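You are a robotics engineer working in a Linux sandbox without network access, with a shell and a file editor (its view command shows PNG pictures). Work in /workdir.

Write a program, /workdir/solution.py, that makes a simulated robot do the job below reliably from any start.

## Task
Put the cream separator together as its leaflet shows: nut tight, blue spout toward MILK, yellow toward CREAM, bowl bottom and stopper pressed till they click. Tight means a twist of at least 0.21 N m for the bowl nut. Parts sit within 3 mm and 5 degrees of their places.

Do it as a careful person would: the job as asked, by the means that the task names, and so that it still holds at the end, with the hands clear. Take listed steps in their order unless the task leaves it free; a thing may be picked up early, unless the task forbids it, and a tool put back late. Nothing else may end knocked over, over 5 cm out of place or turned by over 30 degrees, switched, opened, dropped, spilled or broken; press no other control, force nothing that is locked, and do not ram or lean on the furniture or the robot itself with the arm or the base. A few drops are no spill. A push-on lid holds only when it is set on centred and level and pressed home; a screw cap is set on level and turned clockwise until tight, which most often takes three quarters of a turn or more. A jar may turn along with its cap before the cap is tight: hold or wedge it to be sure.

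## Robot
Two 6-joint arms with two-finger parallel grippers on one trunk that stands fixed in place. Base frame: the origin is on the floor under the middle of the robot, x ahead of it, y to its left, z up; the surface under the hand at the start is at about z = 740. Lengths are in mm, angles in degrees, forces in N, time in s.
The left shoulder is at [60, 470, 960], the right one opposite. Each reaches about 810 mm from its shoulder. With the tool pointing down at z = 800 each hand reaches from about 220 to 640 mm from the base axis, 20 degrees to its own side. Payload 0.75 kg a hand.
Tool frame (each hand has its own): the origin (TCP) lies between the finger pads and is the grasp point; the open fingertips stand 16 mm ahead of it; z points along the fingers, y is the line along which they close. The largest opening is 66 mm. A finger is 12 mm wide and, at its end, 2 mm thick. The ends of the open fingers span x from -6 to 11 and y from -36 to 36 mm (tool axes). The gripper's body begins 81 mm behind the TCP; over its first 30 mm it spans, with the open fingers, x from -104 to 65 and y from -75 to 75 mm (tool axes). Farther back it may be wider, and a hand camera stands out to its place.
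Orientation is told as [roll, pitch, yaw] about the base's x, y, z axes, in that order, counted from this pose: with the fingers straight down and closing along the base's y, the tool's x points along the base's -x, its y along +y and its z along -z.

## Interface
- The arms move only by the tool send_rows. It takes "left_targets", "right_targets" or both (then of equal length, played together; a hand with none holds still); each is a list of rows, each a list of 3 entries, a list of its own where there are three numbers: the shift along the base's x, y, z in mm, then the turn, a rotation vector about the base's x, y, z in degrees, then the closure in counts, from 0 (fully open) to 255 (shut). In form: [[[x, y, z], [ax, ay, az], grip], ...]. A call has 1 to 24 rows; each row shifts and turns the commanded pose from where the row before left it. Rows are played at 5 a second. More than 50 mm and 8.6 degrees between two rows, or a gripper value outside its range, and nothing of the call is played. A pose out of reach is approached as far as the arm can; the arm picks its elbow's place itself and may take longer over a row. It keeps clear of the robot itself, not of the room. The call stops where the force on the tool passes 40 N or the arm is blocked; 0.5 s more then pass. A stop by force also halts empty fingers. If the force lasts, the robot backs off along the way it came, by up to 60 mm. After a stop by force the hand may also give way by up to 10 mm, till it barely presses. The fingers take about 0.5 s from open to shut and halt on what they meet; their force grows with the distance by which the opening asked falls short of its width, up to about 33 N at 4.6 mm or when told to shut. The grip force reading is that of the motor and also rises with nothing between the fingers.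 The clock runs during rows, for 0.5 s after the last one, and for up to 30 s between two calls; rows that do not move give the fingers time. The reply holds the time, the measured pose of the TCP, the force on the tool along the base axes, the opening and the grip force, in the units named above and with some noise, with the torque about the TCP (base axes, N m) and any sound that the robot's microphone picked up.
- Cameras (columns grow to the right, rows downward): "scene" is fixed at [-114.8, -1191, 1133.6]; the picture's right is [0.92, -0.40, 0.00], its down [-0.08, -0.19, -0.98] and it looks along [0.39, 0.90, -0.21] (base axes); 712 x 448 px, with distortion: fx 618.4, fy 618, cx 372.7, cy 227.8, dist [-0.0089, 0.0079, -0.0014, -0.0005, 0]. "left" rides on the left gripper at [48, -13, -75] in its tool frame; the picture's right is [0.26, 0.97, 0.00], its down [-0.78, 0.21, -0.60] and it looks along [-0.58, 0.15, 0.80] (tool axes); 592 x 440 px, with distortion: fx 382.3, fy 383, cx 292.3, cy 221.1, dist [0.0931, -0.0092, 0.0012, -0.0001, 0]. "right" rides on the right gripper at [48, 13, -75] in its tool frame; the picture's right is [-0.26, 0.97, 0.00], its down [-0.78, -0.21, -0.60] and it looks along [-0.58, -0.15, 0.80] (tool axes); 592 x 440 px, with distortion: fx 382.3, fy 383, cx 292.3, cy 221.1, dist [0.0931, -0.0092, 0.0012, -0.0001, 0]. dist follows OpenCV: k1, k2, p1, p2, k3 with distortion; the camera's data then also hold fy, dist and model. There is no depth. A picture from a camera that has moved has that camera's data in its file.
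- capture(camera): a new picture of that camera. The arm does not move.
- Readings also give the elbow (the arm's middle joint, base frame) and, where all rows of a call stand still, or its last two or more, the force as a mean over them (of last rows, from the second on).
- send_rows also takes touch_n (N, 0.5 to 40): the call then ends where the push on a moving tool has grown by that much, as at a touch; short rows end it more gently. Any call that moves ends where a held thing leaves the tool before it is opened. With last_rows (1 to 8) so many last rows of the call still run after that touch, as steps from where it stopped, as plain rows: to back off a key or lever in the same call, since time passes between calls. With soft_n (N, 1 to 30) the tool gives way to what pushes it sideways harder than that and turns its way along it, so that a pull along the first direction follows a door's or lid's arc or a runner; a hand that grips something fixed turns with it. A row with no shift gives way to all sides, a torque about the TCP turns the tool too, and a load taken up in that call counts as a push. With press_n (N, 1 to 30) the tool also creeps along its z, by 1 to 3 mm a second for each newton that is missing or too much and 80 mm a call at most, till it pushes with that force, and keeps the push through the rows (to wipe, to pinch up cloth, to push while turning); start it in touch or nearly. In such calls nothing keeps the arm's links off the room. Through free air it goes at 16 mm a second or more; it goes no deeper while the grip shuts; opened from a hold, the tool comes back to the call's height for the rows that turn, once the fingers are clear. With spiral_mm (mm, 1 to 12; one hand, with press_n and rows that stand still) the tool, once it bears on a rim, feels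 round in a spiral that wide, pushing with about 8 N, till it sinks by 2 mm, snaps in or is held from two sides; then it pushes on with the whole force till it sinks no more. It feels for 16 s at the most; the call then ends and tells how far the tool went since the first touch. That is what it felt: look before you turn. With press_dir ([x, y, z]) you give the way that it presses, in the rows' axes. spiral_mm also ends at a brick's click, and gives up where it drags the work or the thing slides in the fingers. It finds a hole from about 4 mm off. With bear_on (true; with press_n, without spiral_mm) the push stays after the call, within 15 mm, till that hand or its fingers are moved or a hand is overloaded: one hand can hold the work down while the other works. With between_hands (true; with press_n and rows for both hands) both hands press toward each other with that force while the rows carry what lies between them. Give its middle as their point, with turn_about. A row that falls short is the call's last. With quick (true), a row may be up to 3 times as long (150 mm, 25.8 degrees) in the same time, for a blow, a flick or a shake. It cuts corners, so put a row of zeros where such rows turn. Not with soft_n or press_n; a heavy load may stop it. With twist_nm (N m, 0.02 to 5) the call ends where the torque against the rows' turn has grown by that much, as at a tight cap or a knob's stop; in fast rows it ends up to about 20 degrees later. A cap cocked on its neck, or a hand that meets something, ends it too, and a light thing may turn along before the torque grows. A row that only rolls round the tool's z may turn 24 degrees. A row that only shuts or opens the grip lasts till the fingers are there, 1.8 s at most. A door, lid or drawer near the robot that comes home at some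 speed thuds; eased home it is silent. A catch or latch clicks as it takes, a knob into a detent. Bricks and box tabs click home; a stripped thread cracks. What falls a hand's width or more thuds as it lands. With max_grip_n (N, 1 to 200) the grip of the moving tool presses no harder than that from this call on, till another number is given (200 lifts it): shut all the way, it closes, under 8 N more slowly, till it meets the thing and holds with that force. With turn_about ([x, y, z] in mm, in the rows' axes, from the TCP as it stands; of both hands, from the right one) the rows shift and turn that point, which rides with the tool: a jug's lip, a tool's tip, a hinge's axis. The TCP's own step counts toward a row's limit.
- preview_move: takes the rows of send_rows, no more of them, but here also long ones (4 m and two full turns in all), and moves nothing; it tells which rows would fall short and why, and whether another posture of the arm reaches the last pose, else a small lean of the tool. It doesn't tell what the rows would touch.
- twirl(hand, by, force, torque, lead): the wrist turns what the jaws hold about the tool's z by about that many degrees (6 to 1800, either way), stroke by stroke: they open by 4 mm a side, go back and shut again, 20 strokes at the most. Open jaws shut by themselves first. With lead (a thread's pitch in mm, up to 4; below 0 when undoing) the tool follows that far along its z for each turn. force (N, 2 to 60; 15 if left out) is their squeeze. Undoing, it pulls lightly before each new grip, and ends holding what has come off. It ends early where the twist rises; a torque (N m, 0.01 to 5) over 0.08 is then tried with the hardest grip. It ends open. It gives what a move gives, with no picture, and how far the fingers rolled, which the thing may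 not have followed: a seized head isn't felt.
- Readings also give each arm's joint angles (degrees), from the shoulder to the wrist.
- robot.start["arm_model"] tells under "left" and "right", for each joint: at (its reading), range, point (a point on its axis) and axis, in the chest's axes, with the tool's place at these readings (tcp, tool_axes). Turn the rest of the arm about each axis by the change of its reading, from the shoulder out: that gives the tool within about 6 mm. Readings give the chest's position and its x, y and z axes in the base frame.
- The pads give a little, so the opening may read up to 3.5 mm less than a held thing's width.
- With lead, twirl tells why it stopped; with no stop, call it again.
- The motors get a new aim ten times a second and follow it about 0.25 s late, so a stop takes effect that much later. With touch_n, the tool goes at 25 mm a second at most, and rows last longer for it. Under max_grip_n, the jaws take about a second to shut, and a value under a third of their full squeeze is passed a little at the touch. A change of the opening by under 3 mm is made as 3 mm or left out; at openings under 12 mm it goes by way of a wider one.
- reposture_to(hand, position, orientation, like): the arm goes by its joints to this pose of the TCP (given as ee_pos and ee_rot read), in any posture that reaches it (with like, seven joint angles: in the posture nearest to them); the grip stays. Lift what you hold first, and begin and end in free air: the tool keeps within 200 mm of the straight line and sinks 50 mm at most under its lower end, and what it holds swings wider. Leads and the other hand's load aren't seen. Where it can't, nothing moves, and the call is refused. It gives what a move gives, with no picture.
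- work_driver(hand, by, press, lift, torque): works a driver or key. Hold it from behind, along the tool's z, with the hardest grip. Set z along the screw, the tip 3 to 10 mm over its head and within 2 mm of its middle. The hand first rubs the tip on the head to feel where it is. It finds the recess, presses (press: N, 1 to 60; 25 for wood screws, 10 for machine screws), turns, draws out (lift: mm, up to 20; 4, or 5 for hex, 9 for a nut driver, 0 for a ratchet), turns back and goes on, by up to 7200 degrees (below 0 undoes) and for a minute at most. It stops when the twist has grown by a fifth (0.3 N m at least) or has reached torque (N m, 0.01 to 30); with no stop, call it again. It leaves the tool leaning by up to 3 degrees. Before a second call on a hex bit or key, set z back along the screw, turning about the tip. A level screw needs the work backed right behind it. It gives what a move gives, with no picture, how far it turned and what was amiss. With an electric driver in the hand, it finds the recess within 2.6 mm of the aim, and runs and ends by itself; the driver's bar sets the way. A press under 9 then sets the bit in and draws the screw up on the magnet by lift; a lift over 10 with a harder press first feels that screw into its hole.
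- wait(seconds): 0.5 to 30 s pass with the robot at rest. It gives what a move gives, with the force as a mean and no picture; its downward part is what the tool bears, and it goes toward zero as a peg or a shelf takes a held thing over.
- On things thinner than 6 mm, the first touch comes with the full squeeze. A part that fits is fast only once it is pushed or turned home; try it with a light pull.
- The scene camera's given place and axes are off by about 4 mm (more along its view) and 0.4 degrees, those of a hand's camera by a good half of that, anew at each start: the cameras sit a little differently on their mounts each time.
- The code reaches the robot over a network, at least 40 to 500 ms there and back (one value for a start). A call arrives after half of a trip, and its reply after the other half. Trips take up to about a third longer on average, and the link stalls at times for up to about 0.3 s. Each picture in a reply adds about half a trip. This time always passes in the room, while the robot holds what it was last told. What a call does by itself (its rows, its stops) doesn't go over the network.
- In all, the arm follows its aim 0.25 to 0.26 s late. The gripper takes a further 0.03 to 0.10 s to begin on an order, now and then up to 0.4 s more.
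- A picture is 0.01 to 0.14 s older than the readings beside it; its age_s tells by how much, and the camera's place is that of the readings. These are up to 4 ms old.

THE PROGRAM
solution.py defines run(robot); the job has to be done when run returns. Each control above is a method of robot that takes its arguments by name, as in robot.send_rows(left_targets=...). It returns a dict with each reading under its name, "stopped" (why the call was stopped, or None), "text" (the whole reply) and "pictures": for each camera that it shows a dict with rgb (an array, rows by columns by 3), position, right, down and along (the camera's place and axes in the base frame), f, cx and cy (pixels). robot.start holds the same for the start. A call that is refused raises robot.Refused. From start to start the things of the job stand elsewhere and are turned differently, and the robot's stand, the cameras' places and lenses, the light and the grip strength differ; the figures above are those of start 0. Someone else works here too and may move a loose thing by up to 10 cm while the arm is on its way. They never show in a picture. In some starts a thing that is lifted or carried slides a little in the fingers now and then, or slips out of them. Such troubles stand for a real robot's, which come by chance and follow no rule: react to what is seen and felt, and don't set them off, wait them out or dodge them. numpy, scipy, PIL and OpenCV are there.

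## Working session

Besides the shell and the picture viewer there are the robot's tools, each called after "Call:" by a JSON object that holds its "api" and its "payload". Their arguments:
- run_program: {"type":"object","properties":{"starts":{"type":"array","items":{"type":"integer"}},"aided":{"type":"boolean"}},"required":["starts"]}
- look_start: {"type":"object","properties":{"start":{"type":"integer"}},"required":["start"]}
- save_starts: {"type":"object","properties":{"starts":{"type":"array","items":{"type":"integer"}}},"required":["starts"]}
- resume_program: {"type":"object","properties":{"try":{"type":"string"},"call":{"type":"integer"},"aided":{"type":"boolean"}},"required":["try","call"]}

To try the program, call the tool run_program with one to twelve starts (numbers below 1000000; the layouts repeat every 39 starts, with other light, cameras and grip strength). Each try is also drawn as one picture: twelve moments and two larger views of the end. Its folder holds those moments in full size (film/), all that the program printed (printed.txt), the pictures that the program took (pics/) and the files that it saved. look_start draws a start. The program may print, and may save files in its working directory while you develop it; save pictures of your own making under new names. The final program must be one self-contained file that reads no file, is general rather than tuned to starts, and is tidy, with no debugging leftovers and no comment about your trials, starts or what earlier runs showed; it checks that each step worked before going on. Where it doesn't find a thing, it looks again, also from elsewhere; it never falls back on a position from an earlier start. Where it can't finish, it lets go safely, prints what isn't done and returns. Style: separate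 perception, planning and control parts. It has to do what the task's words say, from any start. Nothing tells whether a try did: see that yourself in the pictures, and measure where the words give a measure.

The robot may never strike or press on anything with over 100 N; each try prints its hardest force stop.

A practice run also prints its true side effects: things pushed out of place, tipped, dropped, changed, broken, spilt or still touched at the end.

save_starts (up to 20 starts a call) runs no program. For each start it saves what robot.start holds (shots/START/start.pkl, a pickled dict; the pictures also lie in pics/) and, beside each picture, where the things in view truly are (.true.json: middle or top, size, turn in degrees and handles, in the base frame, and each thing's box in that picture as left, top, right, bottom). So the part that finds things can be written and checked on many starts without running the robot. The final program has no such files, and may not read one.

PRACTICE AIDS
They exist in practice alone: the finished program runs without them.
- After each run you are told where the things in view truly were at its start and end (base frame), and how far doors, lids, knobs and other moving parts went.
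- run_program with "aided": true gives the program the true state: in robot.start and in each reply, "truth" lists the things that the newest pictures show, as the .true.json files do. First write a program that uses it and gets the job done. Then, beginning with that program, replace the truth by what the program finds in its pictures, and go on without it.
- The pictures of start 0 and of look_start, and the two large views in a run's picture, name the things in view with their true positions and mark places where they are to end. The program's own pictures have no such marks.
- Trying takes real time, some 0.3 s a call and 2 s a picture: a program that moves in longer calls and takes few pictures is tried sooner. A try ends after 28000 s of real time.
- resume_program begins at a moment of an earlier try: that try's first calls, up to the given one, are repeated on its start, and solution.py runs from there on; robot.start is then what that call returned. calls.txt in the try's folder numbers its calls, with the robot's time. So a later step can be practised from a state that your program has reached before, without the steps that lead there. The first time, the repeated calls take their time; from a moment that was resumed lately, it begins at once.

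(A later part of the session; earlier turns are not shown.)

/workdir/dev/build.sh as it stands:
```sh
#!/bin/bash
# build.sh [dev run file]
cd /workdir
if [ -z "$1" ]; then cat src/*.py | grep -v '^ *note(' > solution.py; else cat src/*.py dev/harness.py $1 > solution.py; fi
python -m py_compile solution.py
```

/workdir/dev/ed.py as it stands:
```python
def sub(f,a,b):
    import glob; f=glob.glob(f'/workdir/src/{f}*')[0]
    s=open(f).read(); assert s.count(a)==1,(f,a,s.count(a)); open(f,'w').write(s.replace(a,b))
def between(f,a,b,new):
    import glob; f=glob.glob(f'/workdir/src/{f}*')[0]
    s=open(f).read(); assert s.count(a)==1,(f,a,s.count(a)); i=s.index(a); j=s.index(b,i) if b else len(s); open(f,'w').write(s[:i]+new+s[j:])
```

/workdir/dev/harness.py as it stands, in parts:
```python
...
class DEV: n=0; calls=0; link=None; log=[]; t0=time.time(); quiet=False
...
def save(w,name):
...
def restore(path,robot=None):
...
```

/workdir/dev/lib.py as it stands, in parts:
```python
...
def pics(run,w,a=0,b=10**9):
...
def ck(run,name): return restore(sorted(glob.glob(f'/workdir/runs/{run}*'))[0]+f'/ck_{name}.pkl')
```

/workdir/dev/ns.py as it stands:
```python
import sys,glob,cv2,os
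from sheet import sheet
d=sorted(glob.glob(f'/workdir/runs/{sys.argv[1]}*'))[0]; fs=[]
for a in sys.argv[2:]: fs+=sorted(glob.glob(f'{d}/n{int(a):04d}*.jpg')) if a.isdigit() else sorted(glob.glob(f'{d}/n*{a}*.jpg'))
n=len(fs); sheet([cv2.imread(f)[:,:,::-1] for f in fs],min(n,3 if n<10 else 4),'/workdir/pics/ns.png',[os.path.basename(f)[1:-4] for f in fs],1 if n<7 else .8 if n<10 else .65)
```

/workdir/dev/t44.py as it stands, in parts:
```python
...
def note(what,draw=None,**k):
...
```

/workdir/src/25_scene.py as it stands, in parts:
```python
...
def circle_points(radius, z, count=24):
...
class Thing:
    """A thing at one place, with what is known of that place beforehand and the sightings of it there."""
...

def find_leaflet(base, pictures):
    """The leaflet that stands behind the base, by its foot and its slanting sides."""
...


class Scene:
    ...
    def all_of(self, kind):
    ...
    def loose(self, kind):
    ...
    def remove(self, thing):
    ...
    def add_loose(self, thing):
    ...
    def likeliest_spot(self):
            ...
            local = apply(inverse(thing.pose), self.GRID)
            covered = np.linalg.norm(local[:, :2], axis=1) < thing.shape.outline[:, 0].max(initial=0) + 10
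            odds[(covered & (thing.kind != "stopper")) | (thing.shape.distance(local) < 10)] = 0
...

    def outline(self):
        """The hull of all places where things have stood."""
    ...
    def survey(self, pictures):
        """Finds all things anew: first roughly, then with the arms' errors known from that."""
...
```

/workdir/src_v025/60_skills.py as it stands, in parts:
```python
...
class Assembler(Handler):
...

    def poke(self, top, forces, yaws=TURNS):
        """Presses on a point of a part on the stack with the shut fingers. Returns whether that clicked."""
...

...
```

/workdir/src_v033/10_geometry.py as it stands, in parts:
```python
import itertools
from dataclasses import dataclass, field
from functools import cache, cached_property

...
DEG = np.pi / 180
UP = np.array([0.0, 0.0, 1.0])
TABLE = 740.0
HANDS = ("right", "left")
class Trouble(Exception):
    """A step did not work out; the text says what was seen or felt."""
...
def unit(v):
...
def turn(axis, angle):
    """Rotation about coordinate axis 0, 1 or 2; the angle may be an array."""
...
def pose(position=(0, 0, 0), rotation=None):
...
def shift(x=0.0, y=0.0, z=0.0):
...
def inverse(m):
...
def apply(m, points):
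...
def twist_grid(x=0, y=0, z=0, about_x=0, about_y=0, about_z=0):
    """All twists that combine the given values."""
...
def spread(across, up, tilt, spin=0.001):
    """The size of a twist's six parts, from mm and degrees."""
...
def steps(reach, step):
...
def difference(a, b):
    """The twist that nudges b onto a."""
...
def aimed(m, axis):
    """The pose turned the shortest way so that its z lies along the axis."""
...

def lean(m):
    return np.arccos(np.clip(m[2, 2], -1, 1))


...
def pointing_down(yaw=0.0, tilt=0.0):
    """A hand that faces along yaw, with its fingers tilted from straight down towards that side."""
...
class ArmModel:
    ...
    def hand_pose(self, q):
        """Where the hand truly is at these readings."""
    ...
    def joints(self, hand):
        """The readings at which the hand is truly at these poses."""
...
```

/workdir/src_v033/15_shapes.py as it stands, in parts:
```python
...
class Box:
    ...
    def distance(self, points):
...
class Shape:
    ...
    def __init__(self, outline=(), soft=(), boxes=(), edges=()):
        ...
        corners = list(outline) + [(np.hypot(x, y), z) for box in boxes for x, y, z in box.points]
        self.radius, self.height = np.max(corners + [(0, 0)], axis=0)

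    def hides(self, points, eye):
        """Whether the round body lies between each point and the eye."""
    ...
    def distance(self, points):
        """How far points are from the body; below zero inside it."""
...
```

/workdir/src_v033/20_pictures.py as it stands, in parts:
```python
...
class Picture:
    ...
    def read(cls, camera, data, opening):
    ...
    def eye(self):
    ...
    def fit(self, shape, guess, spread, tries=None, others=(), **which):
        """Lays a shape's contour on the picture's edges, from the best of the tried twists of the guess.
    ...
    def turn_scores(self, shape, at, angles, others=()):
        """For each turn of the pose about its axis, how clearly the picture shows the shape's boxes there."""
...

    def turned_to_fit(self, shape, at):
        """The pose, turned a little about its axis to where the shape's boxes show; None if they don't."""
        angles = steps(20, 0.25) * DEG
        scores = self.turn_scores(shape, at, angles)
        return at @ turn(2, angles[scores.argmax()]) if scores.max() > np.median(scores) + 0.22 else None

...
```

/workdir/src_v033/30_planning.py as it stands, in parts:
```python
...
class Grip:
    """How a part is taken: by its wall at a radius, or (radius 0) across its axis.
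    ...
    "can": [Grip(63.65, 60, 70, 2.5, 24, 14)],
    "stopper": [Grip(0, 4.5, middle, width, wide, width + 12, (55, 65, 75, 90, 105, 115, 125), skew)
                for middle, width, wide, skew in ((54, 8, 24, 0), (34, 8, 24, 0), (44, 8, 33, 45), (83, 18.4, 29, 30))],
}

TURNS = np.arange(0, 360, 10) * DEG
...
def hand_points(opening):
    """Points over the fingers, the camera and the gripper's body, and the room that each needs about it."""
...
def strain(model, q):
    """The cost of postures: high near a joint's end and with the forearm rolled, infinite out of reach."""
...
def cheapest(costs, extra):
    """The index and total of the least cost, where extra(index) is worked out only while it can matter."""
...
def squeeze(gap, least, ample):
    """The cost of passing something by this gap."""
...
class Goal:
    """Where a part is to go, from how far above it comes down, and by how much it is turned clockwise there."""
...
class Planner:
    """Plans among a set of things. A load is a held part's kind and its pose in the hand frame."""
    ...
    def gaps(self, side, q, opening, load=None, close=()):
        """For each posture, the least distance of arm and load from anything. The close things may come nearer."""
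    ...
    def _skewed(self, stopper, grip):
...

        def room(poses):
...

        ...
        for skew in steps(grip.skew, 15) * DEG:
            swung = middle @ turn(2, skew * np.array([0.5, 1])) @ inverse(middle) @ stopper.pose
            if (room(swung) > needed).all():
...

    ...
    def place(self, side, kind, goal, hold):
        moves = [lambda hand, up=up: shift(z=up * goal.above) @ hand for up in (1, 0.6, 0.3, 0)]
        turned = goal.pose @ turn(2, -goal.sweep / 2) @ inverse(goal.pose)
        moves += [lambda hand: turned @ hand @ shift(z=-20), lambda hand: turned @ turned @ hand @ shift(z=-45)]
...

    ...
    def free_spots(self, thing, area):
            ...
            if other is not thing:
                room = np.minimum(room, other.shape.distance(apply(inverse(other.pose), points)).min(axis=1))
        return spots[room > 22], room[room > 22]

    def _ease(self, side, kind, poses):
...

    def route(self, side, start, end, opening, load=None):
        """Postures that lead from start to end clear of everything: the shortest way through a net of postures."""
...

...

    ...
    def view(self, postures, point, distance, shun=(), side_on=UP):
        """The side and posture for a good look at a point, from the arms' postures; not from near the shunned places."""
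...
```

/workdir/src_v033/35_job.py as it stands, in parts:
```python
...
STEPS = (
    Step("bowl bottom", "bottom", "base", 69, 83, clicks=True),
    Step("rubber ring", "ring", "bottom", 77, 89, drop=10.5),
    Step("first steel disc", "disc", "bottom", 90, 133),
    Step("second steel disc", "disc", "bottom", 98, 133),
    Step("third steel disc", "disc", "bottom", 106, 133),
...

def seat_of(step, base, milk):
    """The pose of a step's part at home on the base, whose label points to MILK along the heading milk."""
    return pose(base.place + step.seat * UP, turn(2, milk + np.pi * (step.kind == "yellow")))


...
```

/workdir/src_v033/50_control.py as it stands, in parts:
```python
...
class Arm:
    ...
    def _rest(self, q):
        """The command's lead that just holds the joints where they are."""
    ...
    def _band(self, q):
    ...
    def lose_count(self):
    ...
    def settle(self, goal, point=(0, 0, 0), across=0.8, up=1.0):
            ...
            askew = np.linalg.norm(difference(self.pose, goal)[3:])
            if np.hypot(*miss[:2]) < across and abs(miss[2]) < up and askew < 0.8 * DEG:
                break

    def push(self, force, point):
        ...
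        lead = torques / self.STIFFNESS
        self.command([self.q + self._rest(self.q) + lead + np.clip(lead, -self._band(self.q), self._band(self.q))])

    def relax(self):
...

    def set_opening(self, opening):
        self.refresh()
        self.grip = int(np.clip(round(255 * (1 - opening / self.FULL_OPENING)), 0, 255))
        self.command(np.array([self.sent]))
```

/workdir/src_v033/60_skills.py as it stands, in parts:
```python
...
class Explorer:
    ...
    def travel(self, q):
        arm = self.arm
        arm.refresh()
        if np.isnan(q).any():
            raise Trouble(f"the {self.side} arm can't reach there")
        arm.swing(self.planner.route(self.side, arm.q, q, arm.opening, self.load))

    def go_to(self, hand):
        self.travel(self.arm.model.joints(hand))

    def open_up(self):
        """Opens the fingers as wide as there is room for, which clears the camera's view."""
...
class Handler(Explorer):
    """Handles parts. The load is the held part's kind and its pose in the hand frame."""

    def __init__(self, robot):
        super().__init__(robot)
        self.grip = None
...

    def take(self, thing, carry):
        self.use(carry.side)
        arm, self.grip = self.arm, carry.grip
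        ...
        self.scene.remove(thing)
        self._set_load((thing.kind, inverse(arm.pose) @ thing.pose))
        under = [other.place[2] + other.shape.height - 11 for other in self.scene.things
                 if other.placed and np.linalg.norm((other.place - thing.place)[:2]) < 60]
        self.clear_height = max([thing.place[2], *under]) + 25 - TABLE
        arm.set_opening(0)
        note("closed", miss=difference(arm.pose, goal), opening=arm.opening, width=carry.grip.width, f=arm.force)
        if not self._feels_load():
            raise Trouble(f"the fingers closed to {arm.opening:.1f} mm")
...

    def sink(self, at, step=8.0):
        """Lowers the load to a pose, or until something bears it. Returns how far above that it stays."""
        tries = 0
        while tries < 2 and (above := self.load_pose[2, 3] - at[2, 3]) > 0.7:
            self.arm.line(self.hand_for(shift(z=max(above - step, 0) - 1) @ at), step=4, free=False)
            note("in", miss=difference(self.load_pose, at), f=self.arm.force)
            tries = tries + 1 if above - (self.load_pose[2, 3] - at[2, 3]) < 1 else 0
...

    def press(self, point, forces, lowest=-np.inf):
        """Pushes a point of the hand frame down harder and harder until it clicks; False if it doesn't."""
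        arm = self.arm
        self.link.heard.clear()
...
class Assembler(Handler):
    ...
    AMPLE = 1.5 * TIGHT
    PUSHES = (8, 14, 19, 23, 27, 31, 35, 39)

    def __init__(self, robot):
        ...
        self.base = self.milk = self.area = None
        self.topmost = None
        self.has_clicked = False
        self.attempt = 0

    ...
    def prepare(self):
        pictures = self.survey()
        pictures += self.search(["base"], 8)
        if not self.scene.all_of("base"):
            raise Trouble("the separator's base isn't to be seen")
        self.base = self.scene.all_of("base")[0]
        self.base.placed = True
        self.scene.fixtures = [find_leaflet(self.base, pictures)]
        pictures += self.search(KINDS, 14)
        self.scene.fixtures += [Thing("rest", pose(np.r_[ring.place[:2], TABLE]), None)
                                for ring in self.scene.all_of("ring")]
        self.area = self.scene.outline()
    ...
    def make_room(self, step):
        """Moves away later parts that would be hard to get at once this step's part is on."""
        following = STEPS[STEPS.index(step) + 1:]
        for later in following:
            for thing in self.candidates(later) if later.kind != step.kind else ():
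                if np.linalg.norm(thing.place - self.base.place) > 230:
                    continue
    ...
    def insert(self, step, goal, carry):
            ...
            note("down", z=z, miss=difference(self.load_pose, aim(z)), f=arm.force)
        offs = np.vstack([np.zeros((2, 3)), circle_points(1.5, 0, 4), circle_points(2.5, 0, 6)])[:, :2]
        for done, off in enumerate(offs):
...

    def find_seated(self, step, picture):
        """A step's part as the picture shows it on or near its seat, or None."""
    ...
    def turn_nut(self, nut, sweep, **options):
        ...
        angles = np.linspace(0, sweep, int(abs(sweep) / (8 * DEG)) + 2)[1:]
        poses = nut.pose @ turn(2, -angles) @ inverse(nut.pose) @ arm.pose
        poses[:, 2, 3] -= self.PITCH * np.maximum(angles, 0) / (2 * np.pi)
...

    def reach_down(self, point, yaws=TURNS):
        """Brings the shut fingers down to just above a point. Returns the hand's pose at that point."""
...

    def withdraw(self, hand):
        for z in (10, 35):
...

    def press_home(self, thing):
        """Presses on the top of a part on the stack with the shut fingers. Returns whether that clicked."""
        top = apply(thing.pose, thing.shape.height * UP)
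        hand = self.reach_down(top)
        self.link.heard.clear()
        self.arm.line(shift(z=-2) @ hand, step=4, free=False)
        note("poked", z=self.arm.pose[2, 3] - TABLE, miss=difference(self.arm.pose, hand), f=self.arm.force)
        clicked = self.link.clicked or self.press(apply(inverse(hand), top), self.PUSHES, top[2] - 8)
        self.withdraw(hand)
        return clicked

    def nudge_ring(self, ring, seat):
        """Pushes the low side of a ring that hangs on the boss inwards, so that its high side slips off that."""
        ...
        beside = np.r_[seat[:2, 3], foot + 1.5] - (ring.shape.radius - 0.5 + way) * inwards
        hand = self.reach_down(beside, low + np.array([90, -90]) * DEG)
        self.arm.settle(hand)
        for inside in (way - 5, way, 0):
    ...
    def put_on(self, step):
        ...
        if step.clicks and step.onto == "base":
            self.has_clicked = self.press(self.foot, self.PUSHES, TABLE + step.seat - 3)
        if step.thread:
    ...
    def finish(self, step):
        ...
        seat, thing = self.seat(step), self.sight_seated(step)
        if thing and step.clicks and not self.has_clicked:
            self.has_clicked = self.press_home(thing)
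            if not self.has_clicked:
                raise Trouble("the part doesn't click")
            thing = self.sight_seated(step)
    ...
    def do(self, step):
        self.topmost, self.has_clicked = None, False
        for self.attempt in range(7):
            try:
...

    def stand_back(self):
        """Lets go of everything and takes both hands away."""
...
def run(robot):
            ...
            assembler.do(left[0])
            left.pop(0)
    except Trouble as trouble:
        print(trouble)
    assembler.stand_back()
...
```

```bash
cd /workdir; cat > /tmp/p.py <<'E'
exec(open('dev/ed.py').read())
# shapes: girth
sub('15','''        self.radius, self.height = np.max(corners + [(0, 0)], axis=0)
''','''        self.radius, self.height = np.max(corners + [(0, 0)], axis=0)
        self.girth = self.outline[:, 0].max(initial=0)
''')
sub('25','thing.shape.outline[:, 0].max(initial=0) + 10','thing.shape.girth + 10')
sub('30','''                room = np.minimum(room, other.shape.distance(apply(inverse(other.pose), points)).min(axis=1))
''','''                room = np.minimum(room, other.shape.distance(apply(inverse(other.pose), points)).min(axis=1))
                room[np.linalg.norm((spots[:, :3, 3] - other.place)[:, :2], axis=1) < other.shape.girth] = 0
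''')
sub('30','''    "stopper": [Grip(0, 4.5, middle, width, wide, width + 12, (55, 65, 75, 90, 105, 115, 125), skew)
                for middle, width, wide, skew in ((54, 8, 24, 0), (34, 8, 24, 0), (44, 8, 33, 45), (83, 18.4, 29, 30))],
''','''    "stopper": [Grip(0, 4.5, 54, 8, 24, 20, (90, 105, 115, 125)),
                Grip(0, 4.5, 34, 8, 24, 20, (55, 65, 75, 90)),
                Grip(0, 4.5, 44, 8, 33, 20, (60, 75, 90, 105, 115, 125), 45),
                Grip(0, 4.5, 83, 18.4, 29, 30, (55, 65, 75, 90, 105, 115, 125), 30)],
''')
# control: stops
sub('50','''        self.command([self.q + self._rest(self.q) + lead + np.clip(lead, -self._band(self.q), self._band(self.q))])
''','''        with suppress(Stopped):
            self.command([self.q + self._rest(self.q) + lead + np.clip(lead, -self._band(self.q), self._band(self.q))])
''')
sub('50','''        self.command(np.array([self.sent]))
''','''        try:
            self.command([self.sent])
        except Stopped:
            self.command([self.sent])
''')
sub('50','''    def set_opening(self, opening):
''','''    def set_opening(self, opening):
        """Moves the fingers; once more if the jolt of their touch has stopped them."""
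''')
sub('50','''            if np.hypot(*miss[:2]) < across and abs(miss[2]) < up and askew < 0.8 * DEG:
                break
''','''            if (np.hypot(*miss[:2]) < across and abs(miss[2]) < up and askew < 0.8 * DEG) or np.linalg.norm(self.force) > 16:
                break
''')
sub('10','''from dataclasses import dataclass, field
''','''from contextlib import suppress
from dataclasses import dataclass
''')
# clicks
sub('60','''        arm = self.arm
        self.link.heard.clear()
        for force in forces:
            arm.push(-force * UP, point)
            note("push", F=force, z=apply(arm.pose, point)[2] - TABLE, f=arm.force)
            if self.link.clicked or arm.force[2] > 33 or apply(arm.pose, point)[2] < lowest:
                break
        arm.relax()
        return self.link.clicked
''','''        arm = self.arm
        for force in self.PUSHES:
            if self.link.clicked or arm.force[2] > 33 or apply(arm.pose, point)[2] < lowest:
                break
            arm.push(-force * UP, point)
            note("push", F=force, z=apply(arm.pose, point)[2] - TABLE, f=arm.force)
        arm.relax()
''')
sub('60','''    def press(self, point, forces, lowest=-np.inf):
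        """Pushes a point of the hand frame down harder and harder until it clicks; False if it doesn't."""
''','''    def press(self, point, lowest):
        """Pushes a point of the hand frame down harder and harder until it clicks, but not below lowest."""
''')
sub('60','''    PUSHES = (8, 14, 19, 23, 27, 31, 35, 39)
''','')
sub('60','''    """Handles parts. The load is the held part's kind and its pose in the hand frame."""
''','''    """Handles parts. The load is the held part's kind and its pose in the hand frame."""

    PUSHES = (8, 14, 19, 23, 27, 31, 35, 39)
''')
sub('60','''        self.has_clicked = False
        self.attempt''','''        self.attempt''')
between('60','    def press_home(self, thing):','    def nudge_ring(','''    def press_home(self, thing):
        """Presses on the top of a part on the stack with the shut fingers."""
        top = apply(thing.pose, thing.shape.height * UP)
        hand = self.reach_down(top)
        self.arm.line(shift(z=-2) @ hand, step=4, free=False)
        note("poked", z=self.arm.pose[2, 3] - TABLE, miss=difference(self.arm.pose, hand), f=self.arm.force)
        self.press(apply(inverse(hand), top), top[2] - 8)
        self.withdraw(hand)

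''')
sub('60','self.has_clicked = self.press(self.foot, self.PUSHES, TABLE + step.seat - 3)','self.press(self.foot, TABLE + step.seat - 3)')
sub('60','''        if thing and step.clicks and not self.has_clicked:
            self.has_clicked = self.press_home(thing)
            if not self.has_clicked:
''','''        if thing and step.clicks and not self.link.clicked:
            self.press_home(thing)
            if not self.link.clicked:
''')
sub('60','''        self.topmost, self.has_clicked = None, False
''','''        self.topmost = None
        self.link.heard.clear()
''')
# survey
sub('60','''            raise Trouble("the separator's base isn't to be seen")
        self.base = self.scene.all_of("base")[0]
        self.base.placed = True
''','''            raise Trouble("the separator's base isn't to be seen")
''')
sub('60','''        pictures += self.search(["base"], 8)
        if not self.scene.all_of("base"):
            raise Trouble("the separator's base isn't to be seen")
''','''        pictures += self.search(["base"], 8)
        for base in self.scene.all_of("base"):
            pictures += [self.picture() for side in HANDS[::-1] if self.go_see(base.place, 290, [side])]
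            self.scene.survey(pictures)
        if not self.scene.all_of("base"):
            raise Trouble("the separator's base isn't to be seen")
        self.base = self.scene.all_of("base")[0]
        self.base.placed = True
''')
sub('60','''        following = STEPS[STEPS.index(step) + 1:]
        for later in following:
''','''        following = STEPS[STEPS.index(step) + 1:]
        self.search([later.kind for later in following], 6)
        for later in following:
''')
# insertion
sub('60','''    def sink(self, at, step=8.0):
        """Lowers the load to a pose, or until something bears it. Returns how far above that it stays."""
        tries = 0
        while tries < 2 and (above := self.load_pose[2, 3] - at[2, 3]) > 0.7:
            self.arm.line(self.hand_for(shift(z=max(above - step, 0) - 1) @ at), step=4, free=False)
''','''    def sink(self, at, near=0.7):
        """Lowers the load until it is near a pose, or something bears it. Returns how far above that it stays."""
        tries = 0
        while tries < 2 and (above := self.load_pose[2, 3] - at[2, 3]) > near:
            self.arm.line(self.hand_for(shift(z=max(above - 8, 0) - 1) @ at), step=4, free=False)
''')
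between('60','        offs = np.vstack([np.zeros((2, 3))','    def find_seated(','''        offs = np.vstack([np.zeros((4, 3)), circle_points(1, 0, 4), circle_points(2, 0, 6)])[:, :2]
        for done, off in enumerate(offs):
            self.inspect()
            arm.settle(self.hand_for(aim(step.entry + 2.5, off)), self.foot)
            note("entry", miss=difference(self.load_pose, aim(step.entry + 2.5)), f=arm.force)
            if step.kind == "ring":
                return arm.settle(self.hand_for(aim(end)), self.foot)
            arm.line(self.hand_for(aim(step.entry - 4.5, off)), step=4, free=False)
            note("in", miss=difference(self.load_pose, aim(step.entry - 4)), f=arm.force)
            if self.height < step.entry - 1.7:
                above = self.sink(aim(end), 2 if step.drop else 0.7)
                aside = np.linalg.norm((self.load_pose - aim(end))[:2, 3])
                if above < min((step.entry - end) / 2, 4) and (not step.thread or aside < 1.5 + 0.1 * done):
                    return
            arm.line(self.hand_for(aim(step.entry + 7)), step=6, free=False)
        raise Trouble("the part doesn't go down to its seat")

''')
sub('20','''    def turned_to_fit(self, shape, at):
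        """The pose, turned a little about its axis to where the shape's boxes show; None if they don't."""
        angles = steps(20, 0.25) * DEG
''','''    def turned_to_fit(self, shape, at, reach=20 * DEG):
        """The pose, turned about its axis by up to reach to where the shape's boxes show; None if they don't."""
        angles = steps(reach, 0.25 * DEG)
''')
E
python /tmp/p.py; grep -n "field(" src/*.py | head; cat > dev/e15.py <<'E'


def at_end(robot, run):
    w=restore(f'/workdir/runs/{run}/ck_step13.pkl',robot)
    for a in w.arms.values():
        a.lose_count(); a.grip=int(round(255*(1-a.opening/66)))
    for t in w.scene.loose('stopper'): w.scene.remove(t)
    w.stack(STEPS[-1]); w.side='right'; DEV.calls=1000
    return w
def run(robot):
    w=at_end(robot,'033_start117')
    save(w,'end')
    for step in STEPS[8:10]:
        seat=seat_of(step,w.base,w.milk)
        for out,up,dist,pt in ((1,1,280,(60,0,150)),(1,1,220,(70,0,130)),(1,.6,280,(60,0,150)),(1,2,250,(80,0,130))):
            p=apply(seat,np.array([pt[0],0,0.])); p[2]=TABLE+pt[2]
            ok=w.go_see(p,dist,side_on=unit(seat[:3,0]*out+up*UP))
            pic=w.picture()
            note('view',ok=ok,side=w.side,eye=pic.eye[:3,3],draw=(pic,[(t.shape,t.pose) for t in w.scene.things if t.kind in('blue','yellow','chamber','can','base')]))
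    print(open('notes.txt').read())
E
dev/build.sh dev/e15.py; tail -2 runs/033_start117/calls.txt
```

```text
src/15_shapes.py:99:    def _field(self):
921 1507.1 s send_rows
922 1511.6 s send_rows
```

Call:
{"api": "resume_program", "payload": {"try": "033_start117", "call": 920}}

```text
start 117: the program ran to its end; ended at 1533 s after 18 calls; force stops 0; side effects: none; picture: runs/034_start117/film.png
truly, at the start (base frame, mm): rubber ring middle [272.0, 305.0, 751.0], turned -81.0 degrees; steel disc middle [456.0, 379.0, 751.0], turned 152.0 degrees; steel disc middle [385.0, 261.0, 751.0], turned -90.0 degrees; steel disc middle [637.0, 286.0, 751.0], turned 32.0 degrees; brass top disc middle [496.0, 257.0, 751.0], turned 28.0 degrees; bowl hood middle [540.0, 8.0, 772.0], turned -6.0 degrees; blue milk spout middle [279.0, -182.0, 772.0], turned 94.0 degrees; yellow cream spout middle [489.0, -175.0, 766.0], turned -7.0 degrees; float chamber middle [286.0, -364.0, 759.0], turned -61.0 degrees; orange float middle [630.0, -311.0, 752.0], turned -43.0 degrees; milk can middle [468.0, -335.0, 779.0], turned -80.0 degrees; bowl bottom middle [400.0, 118.0, 786.0], turned -177.0 degrees; bowl nut middle [253.0, 65.0, 747.0], turned 67.0 degrees; can stopper middle [448.0, -88.0, 750.0], turned -121.0 degrees; stopper holder middle [260.0, 0.0, 751.0], turned -90.0 degrees; ring rest middle [272.0, 305.0, 744.0], turned -81.0 degrees
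truly, at the end (base frame, mm): blue milk spout middle [420.0, 25.0, 830.0], turned -91.0 degrees; yellow cream spout middle [411.0, -20.0, 882.0], turned -114.0 degrees; float chamber middle [422.0, 3.0, 921.0], turned 119.0 degrees; milk can middle [422.0, 2.0, 968.0], turned -63.0 degrees; can stopper middle [422.0, 2.0, 987.0], turned -137.0 degrees; ring rest middle [272.0, 306.0, 744.0], turned -81.0 degrees; stopper holder middle [260.0, 0.0, 751.0], turned -90.0 degrees; separator leaflet middle [710.0, -15.0, 873.0], turned -93.0 degrees
[1000] checkpoint end call=1000 t=1405.80
[1003] view ok=True side=left eye=[ 460.66  268.52 1060.12]
[1005] view ok=True side=left eye=[ 453.41  235.77 1018.31]
[1007] view ok=True side=left eye=[ 458.12  271.   1074.27]
[1009] view ok=True side=left eye=[ 444.98  204.6  1088.62]
[1012] view ok=True side=right eye=[ 464.04 -269.62 1072.06]
[1014] view ok=True side=right eye=[ 453.68 -231.22 1012.29]
[1016] view ok=True side=right eye=[ 462.14 -267.51 1070.77]
[1018] view ok=True side=right eye=[ 444.85 -199.2  1086.9 ]
```

```bash
cd /workdir; python dev/ns.py 034 view
```

```text
(no output)
```

View /workdir/pics/ns.png

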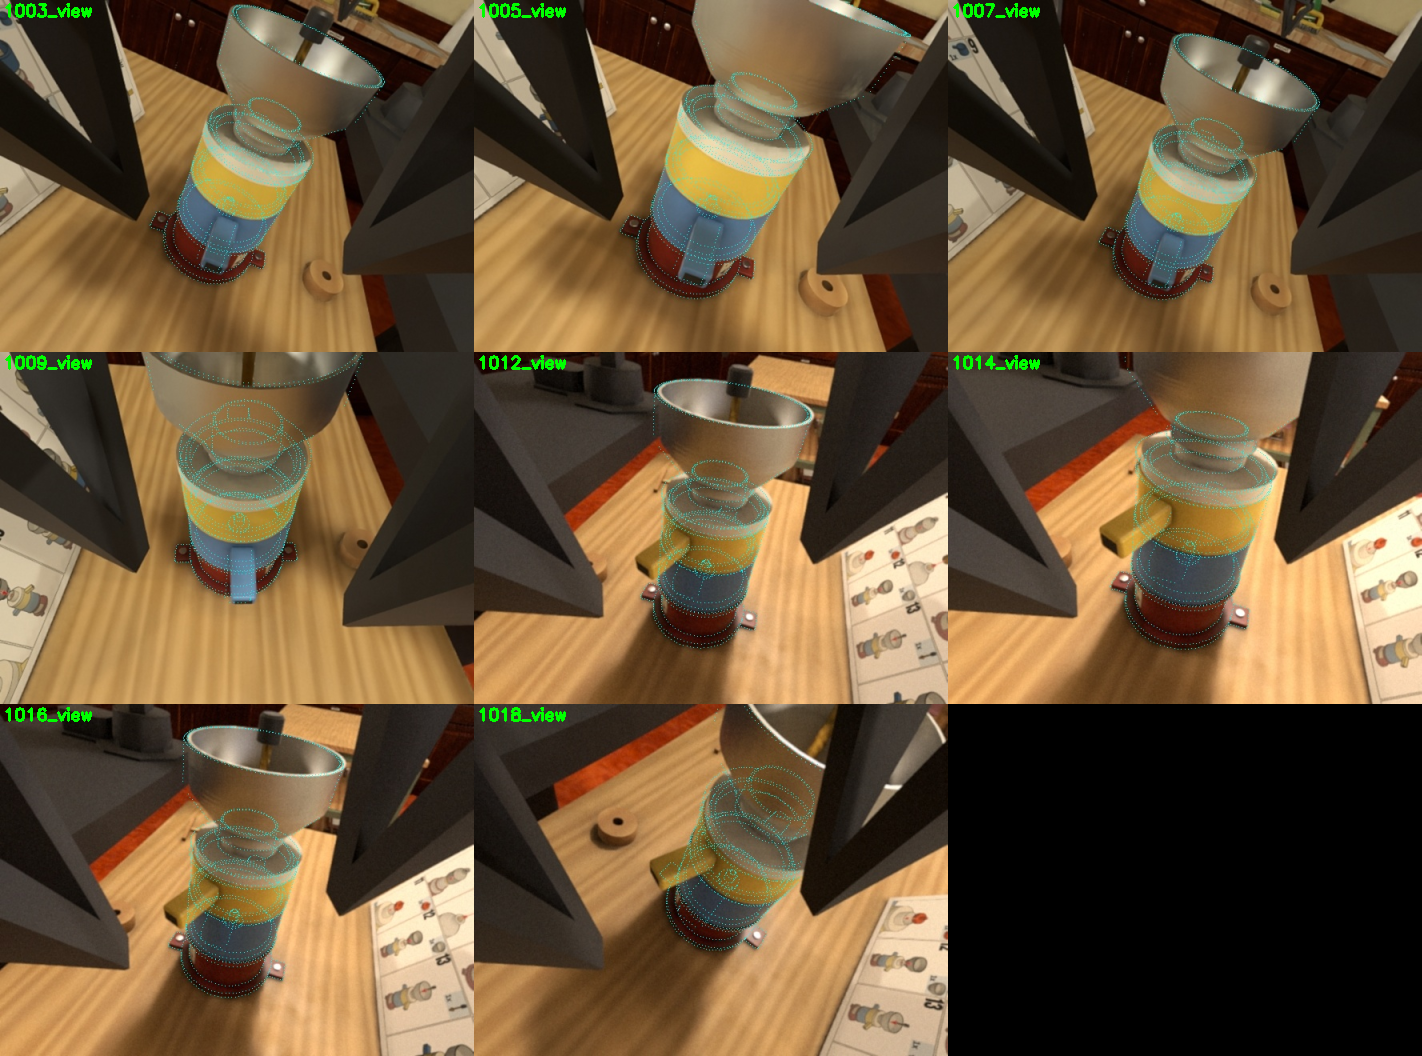

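```bash
cd /workdir/dev; export OMP_NUM_THREADS=1; cat > t57.py <<'E'
from lib import *
w=ck('034','end')
P=pics('034',w)
placed=[t for t in w.scene.things if t.placed]
for n,p in P.items():
    out=[]
    for kind in('base','blue','yellow','chamber','can'):
        t=w.on_stack(kind); others=[o for o in placed if o is not t]
        s=p.fit(t.shape,t.pose,spread(2,0.3,0.2),twist_grid(*[steps(4.5,.75)]*2),others,boxes=False)
        if s is None: out.append(kind+' None'); continue
        if kind=='base': b=s.pose[:3,3]; out.append(f'base {(b-t.place)} {s.support:.2f}'); continue
        o=f'{kind} {(s.pose[:3,3]-b)[:2]} {s.support:.2f}/{s.share:.2f}'
        if t.shape.boxes:
            seat=seat_of([x for x in STEPS if x.kind==kind][0],w.base,w.milk)
            ang=steps(50,0.25)*DEG; sc=p.turn_scores(t.shape,pose(s.pose[:3,3],seat),ang)
            o+=f' a={ang[sc.argmax()]/DEG:.1f}({sc.max():.2f})'
        out.append(o)
    print(n,' | '.join(out))
E
python t57.py
```

```text
1003 base [ 0.02  0.34 -0.08] 0.50 | blue [0.16 1.63] 0.72/0.27 a=-0.5(0.65) | yellow [1.28 2.78] 0.74/0.31 a=-41.5(0.38) | chamber [2.01 3.11] 0.69/0.57 | can [2.36 2.43] 0.68/0.96
1005 base [ 0.32  0.02 -0.04] 0.50 | blue [0.03 1.3 ] 0.71/0.27 a=-0.5(0.65) | yellow [1.05 2.48] 0.81/0.28 a=34.0(0.16) | chamber [2.   2.89] 0.69/0.58 | can [2.35 2.31] 0.67/0.55
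1007 base [-0.02 -0.09 -0.06] 0.52 | blue [0.05 1.77] 0.70/0.26 a=-0.5(0.64) | yellow [1.25 2.72] 0.82/0.28 a=-43.8(0.26) | chamber [1.92 3.1 ] 0.68/0.56 | can [2.32 2.34] 0.66/0.96
1009 base [ 0.24 -0.29 -0.05] 0.48 | blue [-0.08  1.94] 0.70/0.27 a=-0.5(0.74) | yellow [1.21 2.82] 0.78/0.26 a=30.2(0.09) | chamber [2.2  2.73] 0.80/0.49 | can [2.57 2.19] 0.59/0.45
1012 base [0.09 0.76 0.02] 0.44 | blue [-0.31  0.35] 0.58/0.20 a=-37.8(0.20) | yellow [1.1  2.01] 0.50/0.19 a=-23.8(0.73) | chamber [2.25 2.97] 0.64/0.55 | can [1.93 2.36] 0.54/0.96
1014 base [ 0.19  0.33 -0.03] 0.44 | blue [-0.45  0.73] 0.56/0.21 a=-42.5(0.16) | yellow [1.09 2.48] 0.48/0.20 a=-23.8(0.75) | chamber [2.05 2.98] 0.68/0.57 | can [2.28 2.69] 0.60/0.22
1016 base [0.29 0.55 0.01] 0.43 | blue [-0.47  0.52] 0.57/0.20 a=-38.5(0.19) | yellow [0.95 2.14] 0.50/0.19 a=-23.8(0.74) | chamber [2.04 2.99] 0.64/0.54 | can [1.94 2.91] 0.55/0.96
1018 base [-1.47 -4.02  0.04] 0.25 | blue [0.88 4.79] 0.58/0.20 a=45.5(0.26) | yellow [2.23 6.49] 0.61/0.13 a=-23.8(0.75) | chamber [3.54 7.16] 0.67/0.36 | can [3.91 6.66] 0.54/0.21
```

```bash
cd /workdir; cat > /tmp/p.py <<'E'
exec(open('dev/ed.py').read())
sub('25','''def find_leaflet(base, pictures):''','''def find_in_stack(pictures, thing, others):
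    """The pose of a part with play as pictures of the whole stack show it, or None."""
    fits = [picture.fit(thing.shape, thing.pose, spread(2, 0.3, 0.2), twist_grid(*[steps(4.5, 0.75)] * 2), others,
                        boxes=False) for picture in pictures]
    note("stack", kind=thing.kind, s=[seen and (round(seen.support, 2), round(seen.share, 2), (seen.pose - thing.pose)[:3, 3].round(1)) for seen in fits])
    places = [seen.pose[:2, 3] for seen in fits if seen is not None and seen.support > 0.42]
    if not places:
        return None
    at = pose(np.r_[np.mean(places, axis=0), thing.place[2]], thing.pose)
    facing = max(pictures, key=lambda picture: picture.eye[:3, 3] @ at[:3, 0])
    return facing.turned_to_fit(thing.shape, at, 50 * DEG) if thing.shape.boxes else at


def find_leaflet(base, pictures):''')
between('30','    def poke(self, top','    def route(','''    def poke(self, top, yaws=TURNS, onward=np.eye(4)):
        """The side and the pose in which the shut fingers come down on a point, and can make the onward move from it."""
        options = []
        for side, tilt in itertools.product(HANDS, np.arange(-40, 75, 5) * DEG):
            model = self.cameras[side].model
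            hands = pose(top) @ pointing_down(yaws, tilt) @ shift(x=-4 * np.sign(tilt))
            q = model.joints(np.stack([hands, shift(z=35) @ hands, onward @ hands], axis=1))
            costs = np.where(np.abs(q[:, 2] - q[:, 0]).max(axis=1) < 90 * DEG, strain(model, q).max(axis=1), np.inf)
            options += zip(costs + min(abs(tilt) / (15 * DEG), abs(tilt) / (45 * DEG) + 2) ** 2, [side] * len(q), hands, q)
        close = [thing for thing in self.things if thing.placed]
        index, _ = cheapest([option[0] for option in options],
                            lambda k: squeeze(self.gaps(options[k][1], options[k][3][:2], 0, close=close).min(), 2, 7))
        if index is None:
            raise Trouble("no arm can bring its fingers there")
        return options[index][1:3]

    def swivel(self, spout, angle):
        """The side, and the hand's poses along an arc on which the shut fingers push a nozzle round by an angle."""
        way = np.sign(angle) * np.arange(0, 20, 0.1) * DEG
        beside = apply(spout.pose @ turn(2, -way[150]), np.array([90, 0, spout.shape.height - 28]))
        side, hand = self.poke(beside, onward=about(spout.pose, angle + way[80]))
        points = apply(inverse(spout.pose) @ about(spout.pose, way) @ hand, hand_points(0)[0])
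        sweep = angle + way[(spout.shape.distance(points).min(axis=1) < 0).argmax()]
        return side, about(spout.pose, np.linspace(0, sweep, int(abs(sweep) / (2.5 * DEG)) + 2)) @ hand

''')
sub('10','''def lean(m):''','''def about(m, angle):
    """The move that turns things about a pose's z; the angle may be an array."""
    return m @ turn(2, angle) @ inverse(m)


def lean(m):''')
sub('30','turned = goal.pose @ turn(2, -goal.sweep / 2) @ inverse(goal.pose)','turned = about(goal.pose, -goal.sweep / 2)')
sub('30','swung = middle @ turn(2, skew * np.array([0.5, 1])) @ inverse(middle) @ stopper.pose','swung = about(middle, skew * np.array([0.5, 1])) @ stopper.pose')
sub('60','poses = nut.pose @ turn(2, -angles) @ inverse(nut.pose) @ arm.pose','poses = about(nut.pose, -angles) @ arm.pose')
# grasp / take
sub('60','''    def take(self, thing, carry):
        self.use(carry.side)''','''    def grasp(self, thing, carry):
        self.use(carry.side)''')
sub('60','''inverse(arm.pose) @ thing.pose))
        self.lift_clear()
        self.inspect()
''','''inverse(arm.pose) @ thing.pose))

    def take(self, thing, carry):
        self.grasp(thing, carry)
        self.lift_clear()
        self.inspect()
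''')
between('60','    def reach_down(self','    def withdraw(','''    def reach_down(self, side, hand):
        """Brings the shut fingers down to just above a pose."""
        self.use(side)
        self.arm.set_opening(0)
        self.go_to(shift(z=35) @ hand)
        self.arm.line(shift(z=12) @ hand)
        self.arm.settle(shift(z=4) @ hand)

''')
sub('60','''        hand = self.reach_down(top)
''','''        side, hand = self.planner.poke(top)
        self.reach_down(side, hand)
''')
sub('60','''        hand = self.reach_down(beside, low + np.array([90, -90]) * DEG)
''','''        side, hand = self.planner.poke(beside, low + np.array([90, -90]) * DEG)
        self.reach_down(side, hand)
''')
sub('60','''    def stand_back(self):''','''    # ---------------------------------------------------------------- the last check

    def sight_stack(self):
        """Looks at the stack from each nozzle's side. The hidden float is taken to have moved with its chamber."""
        pictures = []
        for outwards in turn(2, self.milk + np.array([0, np.pi]))[:, :3, 0]:
            if self.go_see(self.base.place + 60 * outwards + 150 * UP, 280, side_on=unit(outwards + UP)):
                pictures.append(self.look())
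        before = self.on_stack("chamber").place
        for kind in ("blue", "yellow", "chamber", "can"):
            thing = self.on_stack(kind)
            at = find_in_stack(pictures, thing, [other for other in self.scene.things if other is not thing])
            if at is None:
                raise Trouble(f"the {STEP_OF[kind].name} doesn't show in its seat")
            thing.pose = at
        self.on_stack("float").pose = pose(self.on_stack("chamber").place - before) @ self.on_stack("float").pose
        self.on_stack("stopper").pose = self.seat(STEP_OF["stopper"])
        [note("checked", draw=(picture, [(t.shape, t.pose) for t in self.scene.things if t.kind in ("blue", "yellow", "can")])) for picture in pictures]

    def turn_spout(self, spout, angle):
        side, hands = self.planner.swivel(spout, angle)
        note("swivel", side=side, angle=angle / DEG, tilt=np.arccos(-hands[0][2, 2]) / DEG, hand=hands[0][:3, 2])
        self.reach_down(side, hands[0])
        self.arm.follow(self.arm.model.joints(hands), free=False)
        note("swivelled", miss=difference(self.arm.pose, hands[-1]), f=self.arm.force)
        clear = about(spout.pose, -np.sign(angle) * 7 * DEG) @ hands[-1]
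        self.arm.line(clear, step=5, free=False)
        self.withdraw(clear)

    def centre_stack(self):
        """Slides the can towards the axis, and a little beyond. The parts under it follow within their play."""
        step, chamber, can = STEP_OF["can"], self.on_stack("chamber"), self.on_stack("can")
        way = (self.base.place - (chamber.place + self.on_stack("float").place) / 2)[:2]
        carry = self.planner.carry(can, Goal(can.pose, 0))
        if carry is None:
            raise Trouble("no arm can take hold of the can")
        self.scene.things.remove(can)
        self.scene.add_loose(Thing("can", can.pose, None))
        try:
            self.grasp(self.scene.loose("can")[0], carry)
            self.inspect()
            for beyond in (1.2, 0):
                place = np.r_[chamber.place[:2] + way + beyond * unit(way), TABLE + step.seat + step.drop]
                self.arm.settle(self.hand_for(pose(place, aimed(self.load_pose, UP))), self.foot, across=0.6, up=2)
                note("centred", at=self.load_pose[:3, 3] - self.base.place, aim=place - self.base.place, f=self.arm.force)
        finally:
            self.let_go()
            self.scene.things = [thing for thing in self.scene.things if thing.kind != "can"] + [can]

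    def trim(self):
        """Checks the parts with play once more, since pressing may have shifted or turned them, and sets them right."""
        for done in range(8):
            try:
                self.sight_stack()
                misses = {step: difference(self.on_stack(step.kind).pose, seat_of(step, self.base, self.milk)) for step in STEPS if step.play}
                note("misses", **{step.kind: miss[[0, 1, 5]] / [1, 1, DEG] for step, miss in misses.items()})
                shifted = max(np.hypot(*miss[:2]) for miss in misses.values()) / 3
                spout = max((STEP_OF["blue"], STEP_OF["yellow"]), key=lambda step: abs(misses[step][5]))
                turned = abs(misses[spout][5]) / (5 * DEG)
                if max(shifted, turned) < min(0.78 + 0.03 * done, 0.9):
                    return
                if turned > shifted:
                    self.turn_spout(self.on_stack(spout.kind), -misses[spout][5])
                else:
                    self.centre_stack()
            except Trouble as trouble:
                print(f"last check: {trouble}")
                note("TROUBLE", why=str(trouble))
                self.drop_load()
        raise Trouble("the parts don't all stand true in their seats")

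    def stand_back(self):''')
sub('35','''

def seat_of(''','''STEP_OF = {step.kind: step for step in STEPS}


def seat_of(''')
sub('60','''            left.pop(0)
    except''','''            left.pop(0)
        assembler.trim()
    except''')
E
python /tmp/p.py; sed -i 's/^        \[note("checked", draw=\(.*\)) for picture in pictures\]$/        note("checked", draw=(pictures[0], [(t.shape, t.pose) for t in self.scene.things if t.kind in ("blue", "yellow", "can")]))\n        note("checked2", draw=(pictures[-1], [(t.shape, t.pose) for t in self.scene.things if t.kind in ("blue", "yellow", "can")]))/' src/60_skills.py; grep -n '"checked' src/60_skills.py; cat > dev/e15.py <<'E'


def at_end(robot, run):
    w=restore(f'/workdir/runs/{run}/ck_step13.pkl',robot)
    for a in w.arms.values():
        a.lose_count(); a.grip=int(round(255*(1-a.opening/66)))
    for t in w.scene.loose('stopper'): w.scene.remove(t)
    w.stack(STEPS[-1]); w.side=open('/workdir/dev/which.txt').read().split()[1]; DEV.calls=1000
    return w
def run(robot):
    w=at_end(robot,open('/workdir/dev/which.txt').read().split()[0])
    save(w,'end')
    try: w.trim()
    except Trouble as t: print(t)
    w.stand_back()
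    print(''.join(l for l in open('notes.txt') if '] stack' not in l))
E
echo 033_start117 right > dev/which.txt; dev/build.sh dev/e15.py; cd dev; cat > t58.py <<'E'
from lib import *
w=ck('034','end')
for y0,x0 in((0,420),(-150,470),(-300,420),(-300,470)):
  d=shift(x0-w.base.place[0],y0-w.base.place[1])
  T=[]
  for t in w.scene.things+w.scene.fixtures:
    if t.placed or t.kind=='leaflet':
        u=Thing(t.kind,d@t.pose,None); u.placed=t.placed; T.append(u)
  pl=Planner(w.cameras,T)
  for kind in('blue','yellow'):
    for a in(6,-6,25):
        sp=[t for t in T if t.kind==kind][0]; keep=sp.pose; sp.pose=keep@turn(2,-a*DEG); t0=time.time()
        try:
            side,H=pl.swivel(sp,a*DEG); print(x0,y0,kind,a,side,H[0][:3,2],len(H),pl.gaps(side,w.cameras[side].model.joints(H[:1]),0),round(time.time()-t0,1))
        except Trouble as t: print(x0,y0,kind,a,t)
        sp.pose=keep
  can=[t for t in T if t.kind=='can'][0]; c=pl.carry(can,Goal(can.pose,0)); print('can',c and (c.cost,c.side,c.grip.width))
  base=[t for t in T if t.kind=='base'][0]
  for o in(1,-1):
    v=pl.view({s:w.arms[s].q for s in HANDS},base.place+[0,60*o,150],280,(),unit(np.array([0,o,1.])))
    print('view',o,v[0],(w.cameras[v[0]].model.hand_pose(v[1])@w.cameras[v[0]].mount)[:3,3]-base.place)
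E
OMP_NUM_THREADS=1 python t58.py
```

```text
657:        note("checked", draw=(pictures[0], [(t.shape, t.pose) for t in self.scene.things if t.kind in ("blue", "yellow", "can")]))
658:        note("checked2", draw=(pictures[-1], [(t.shape, t.pose) for t in self.scene.things if t.kind in ("blue", "yellow", "can")]))
420 0 blue 6 left [-0.27 -0.32 -0.91] 6 [5.48] 0.5
420 0 blue -6 left [-0.07 -0.42 -0.91] 5 [4.54] 0.5
420 0 blue 25 left [-0.14 -0.4  -0.91] 13 [5.16] 0.3
420 0 yellow 6 right [ 0.09  0.24 -0.97] 6 [-1.87] 0.2
420 0 yellow -6 right [-0.09  0.24 -0.97] 6 [-2.82] 0.2
420 0 yellow 25 right [ 0.17  0.2  -0.97] 13 [-1.87] 0.2
can (np.float64(1.1634039705370525), 'left', 22)
view 1 left [ 37.24 271.23 329.98]
view -1 right [  37.25 -271.23  329.98]
470 -150 blue 6 left [ 0.32 -0.56 -0.77] 4 [-0.93] 0.3
470 -150 blue -6 right [ 0.37 -0.21 -0.91] 5 [4.57] 0.4
470 -150 blue 25 left [ 0.49 -0.41 -0.77] 12 [-2.43] 0.3
470 -150 yellow 6 right [ 0.09  0.24 -0.97] 6 [-1.87] 0.2
470 -150 yellow -6 right [-0.09  0.24 -0.97] 6 [-2.82] 0.3
470 -150 yellow 25 right [ 0.17  0.2  -0.97] 13 [-1.87] 0.2
can (np.float64(0.0014409929874693965), 'right', 22)
view 1 left [ 37.24 271.23 329.98]
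view -1 right [  37.25 -271.23  329.98]
420 -300 blue 6 right [-0.27 -0.32 -0.91] 6 [5.48] 0.4
420 -300 blue -6 right [-0.07 -0.42 -0.91] 5 [4.54] 0.4
420 -300 blue 25 right [-0.21 -0.37 -0.91] 13 [6.71] 0.4
420 -300 yellow 6 right [ 0.09  0.24 -0.97] 6 [-1.87] 0.2
420 -300 yellow -6 right [-0.09  0.24 -0.97] 6 [-2.82] 0.3
420 -300 yellow 25 right [ 0.17  0.2  -0.97] 13 [-1.87] 0.2
can (np.float64(0.0005278998817047898), 'right', 22)
view 1 left [ 37.25 271.23 329.98]
view -1 right [  37.25 -271.23  329.98]
470 -300 blue 6 right [-0.   -0.42 -0.91] 5 [5.02] 0.4
470 -300 blue -6 right [-0.07 -0.42 -0.91] 5 [4.54] 0.4
470 -300 blue 25 right [-0.07 -0.42 -0.91] 13 [3.84] 0.5
470 -300 yellow 6 right [ 0.09  0.24 -0.97] 6 [-1.87] 0.2
470 -300 yellow -6 right [-0.09  0.24 -0.97] 6 [-2.82] 0.3
470 -300 yellow 25 right [ 0.17  0.2  -0.97] 13 [-1.87] 0.2
can (np.float64(0.0007986574415170765), 'right', 22)
view 1 left [-107.25  245.76  329.98]
view -1 right [  37.25 -271.23  329.98]
```

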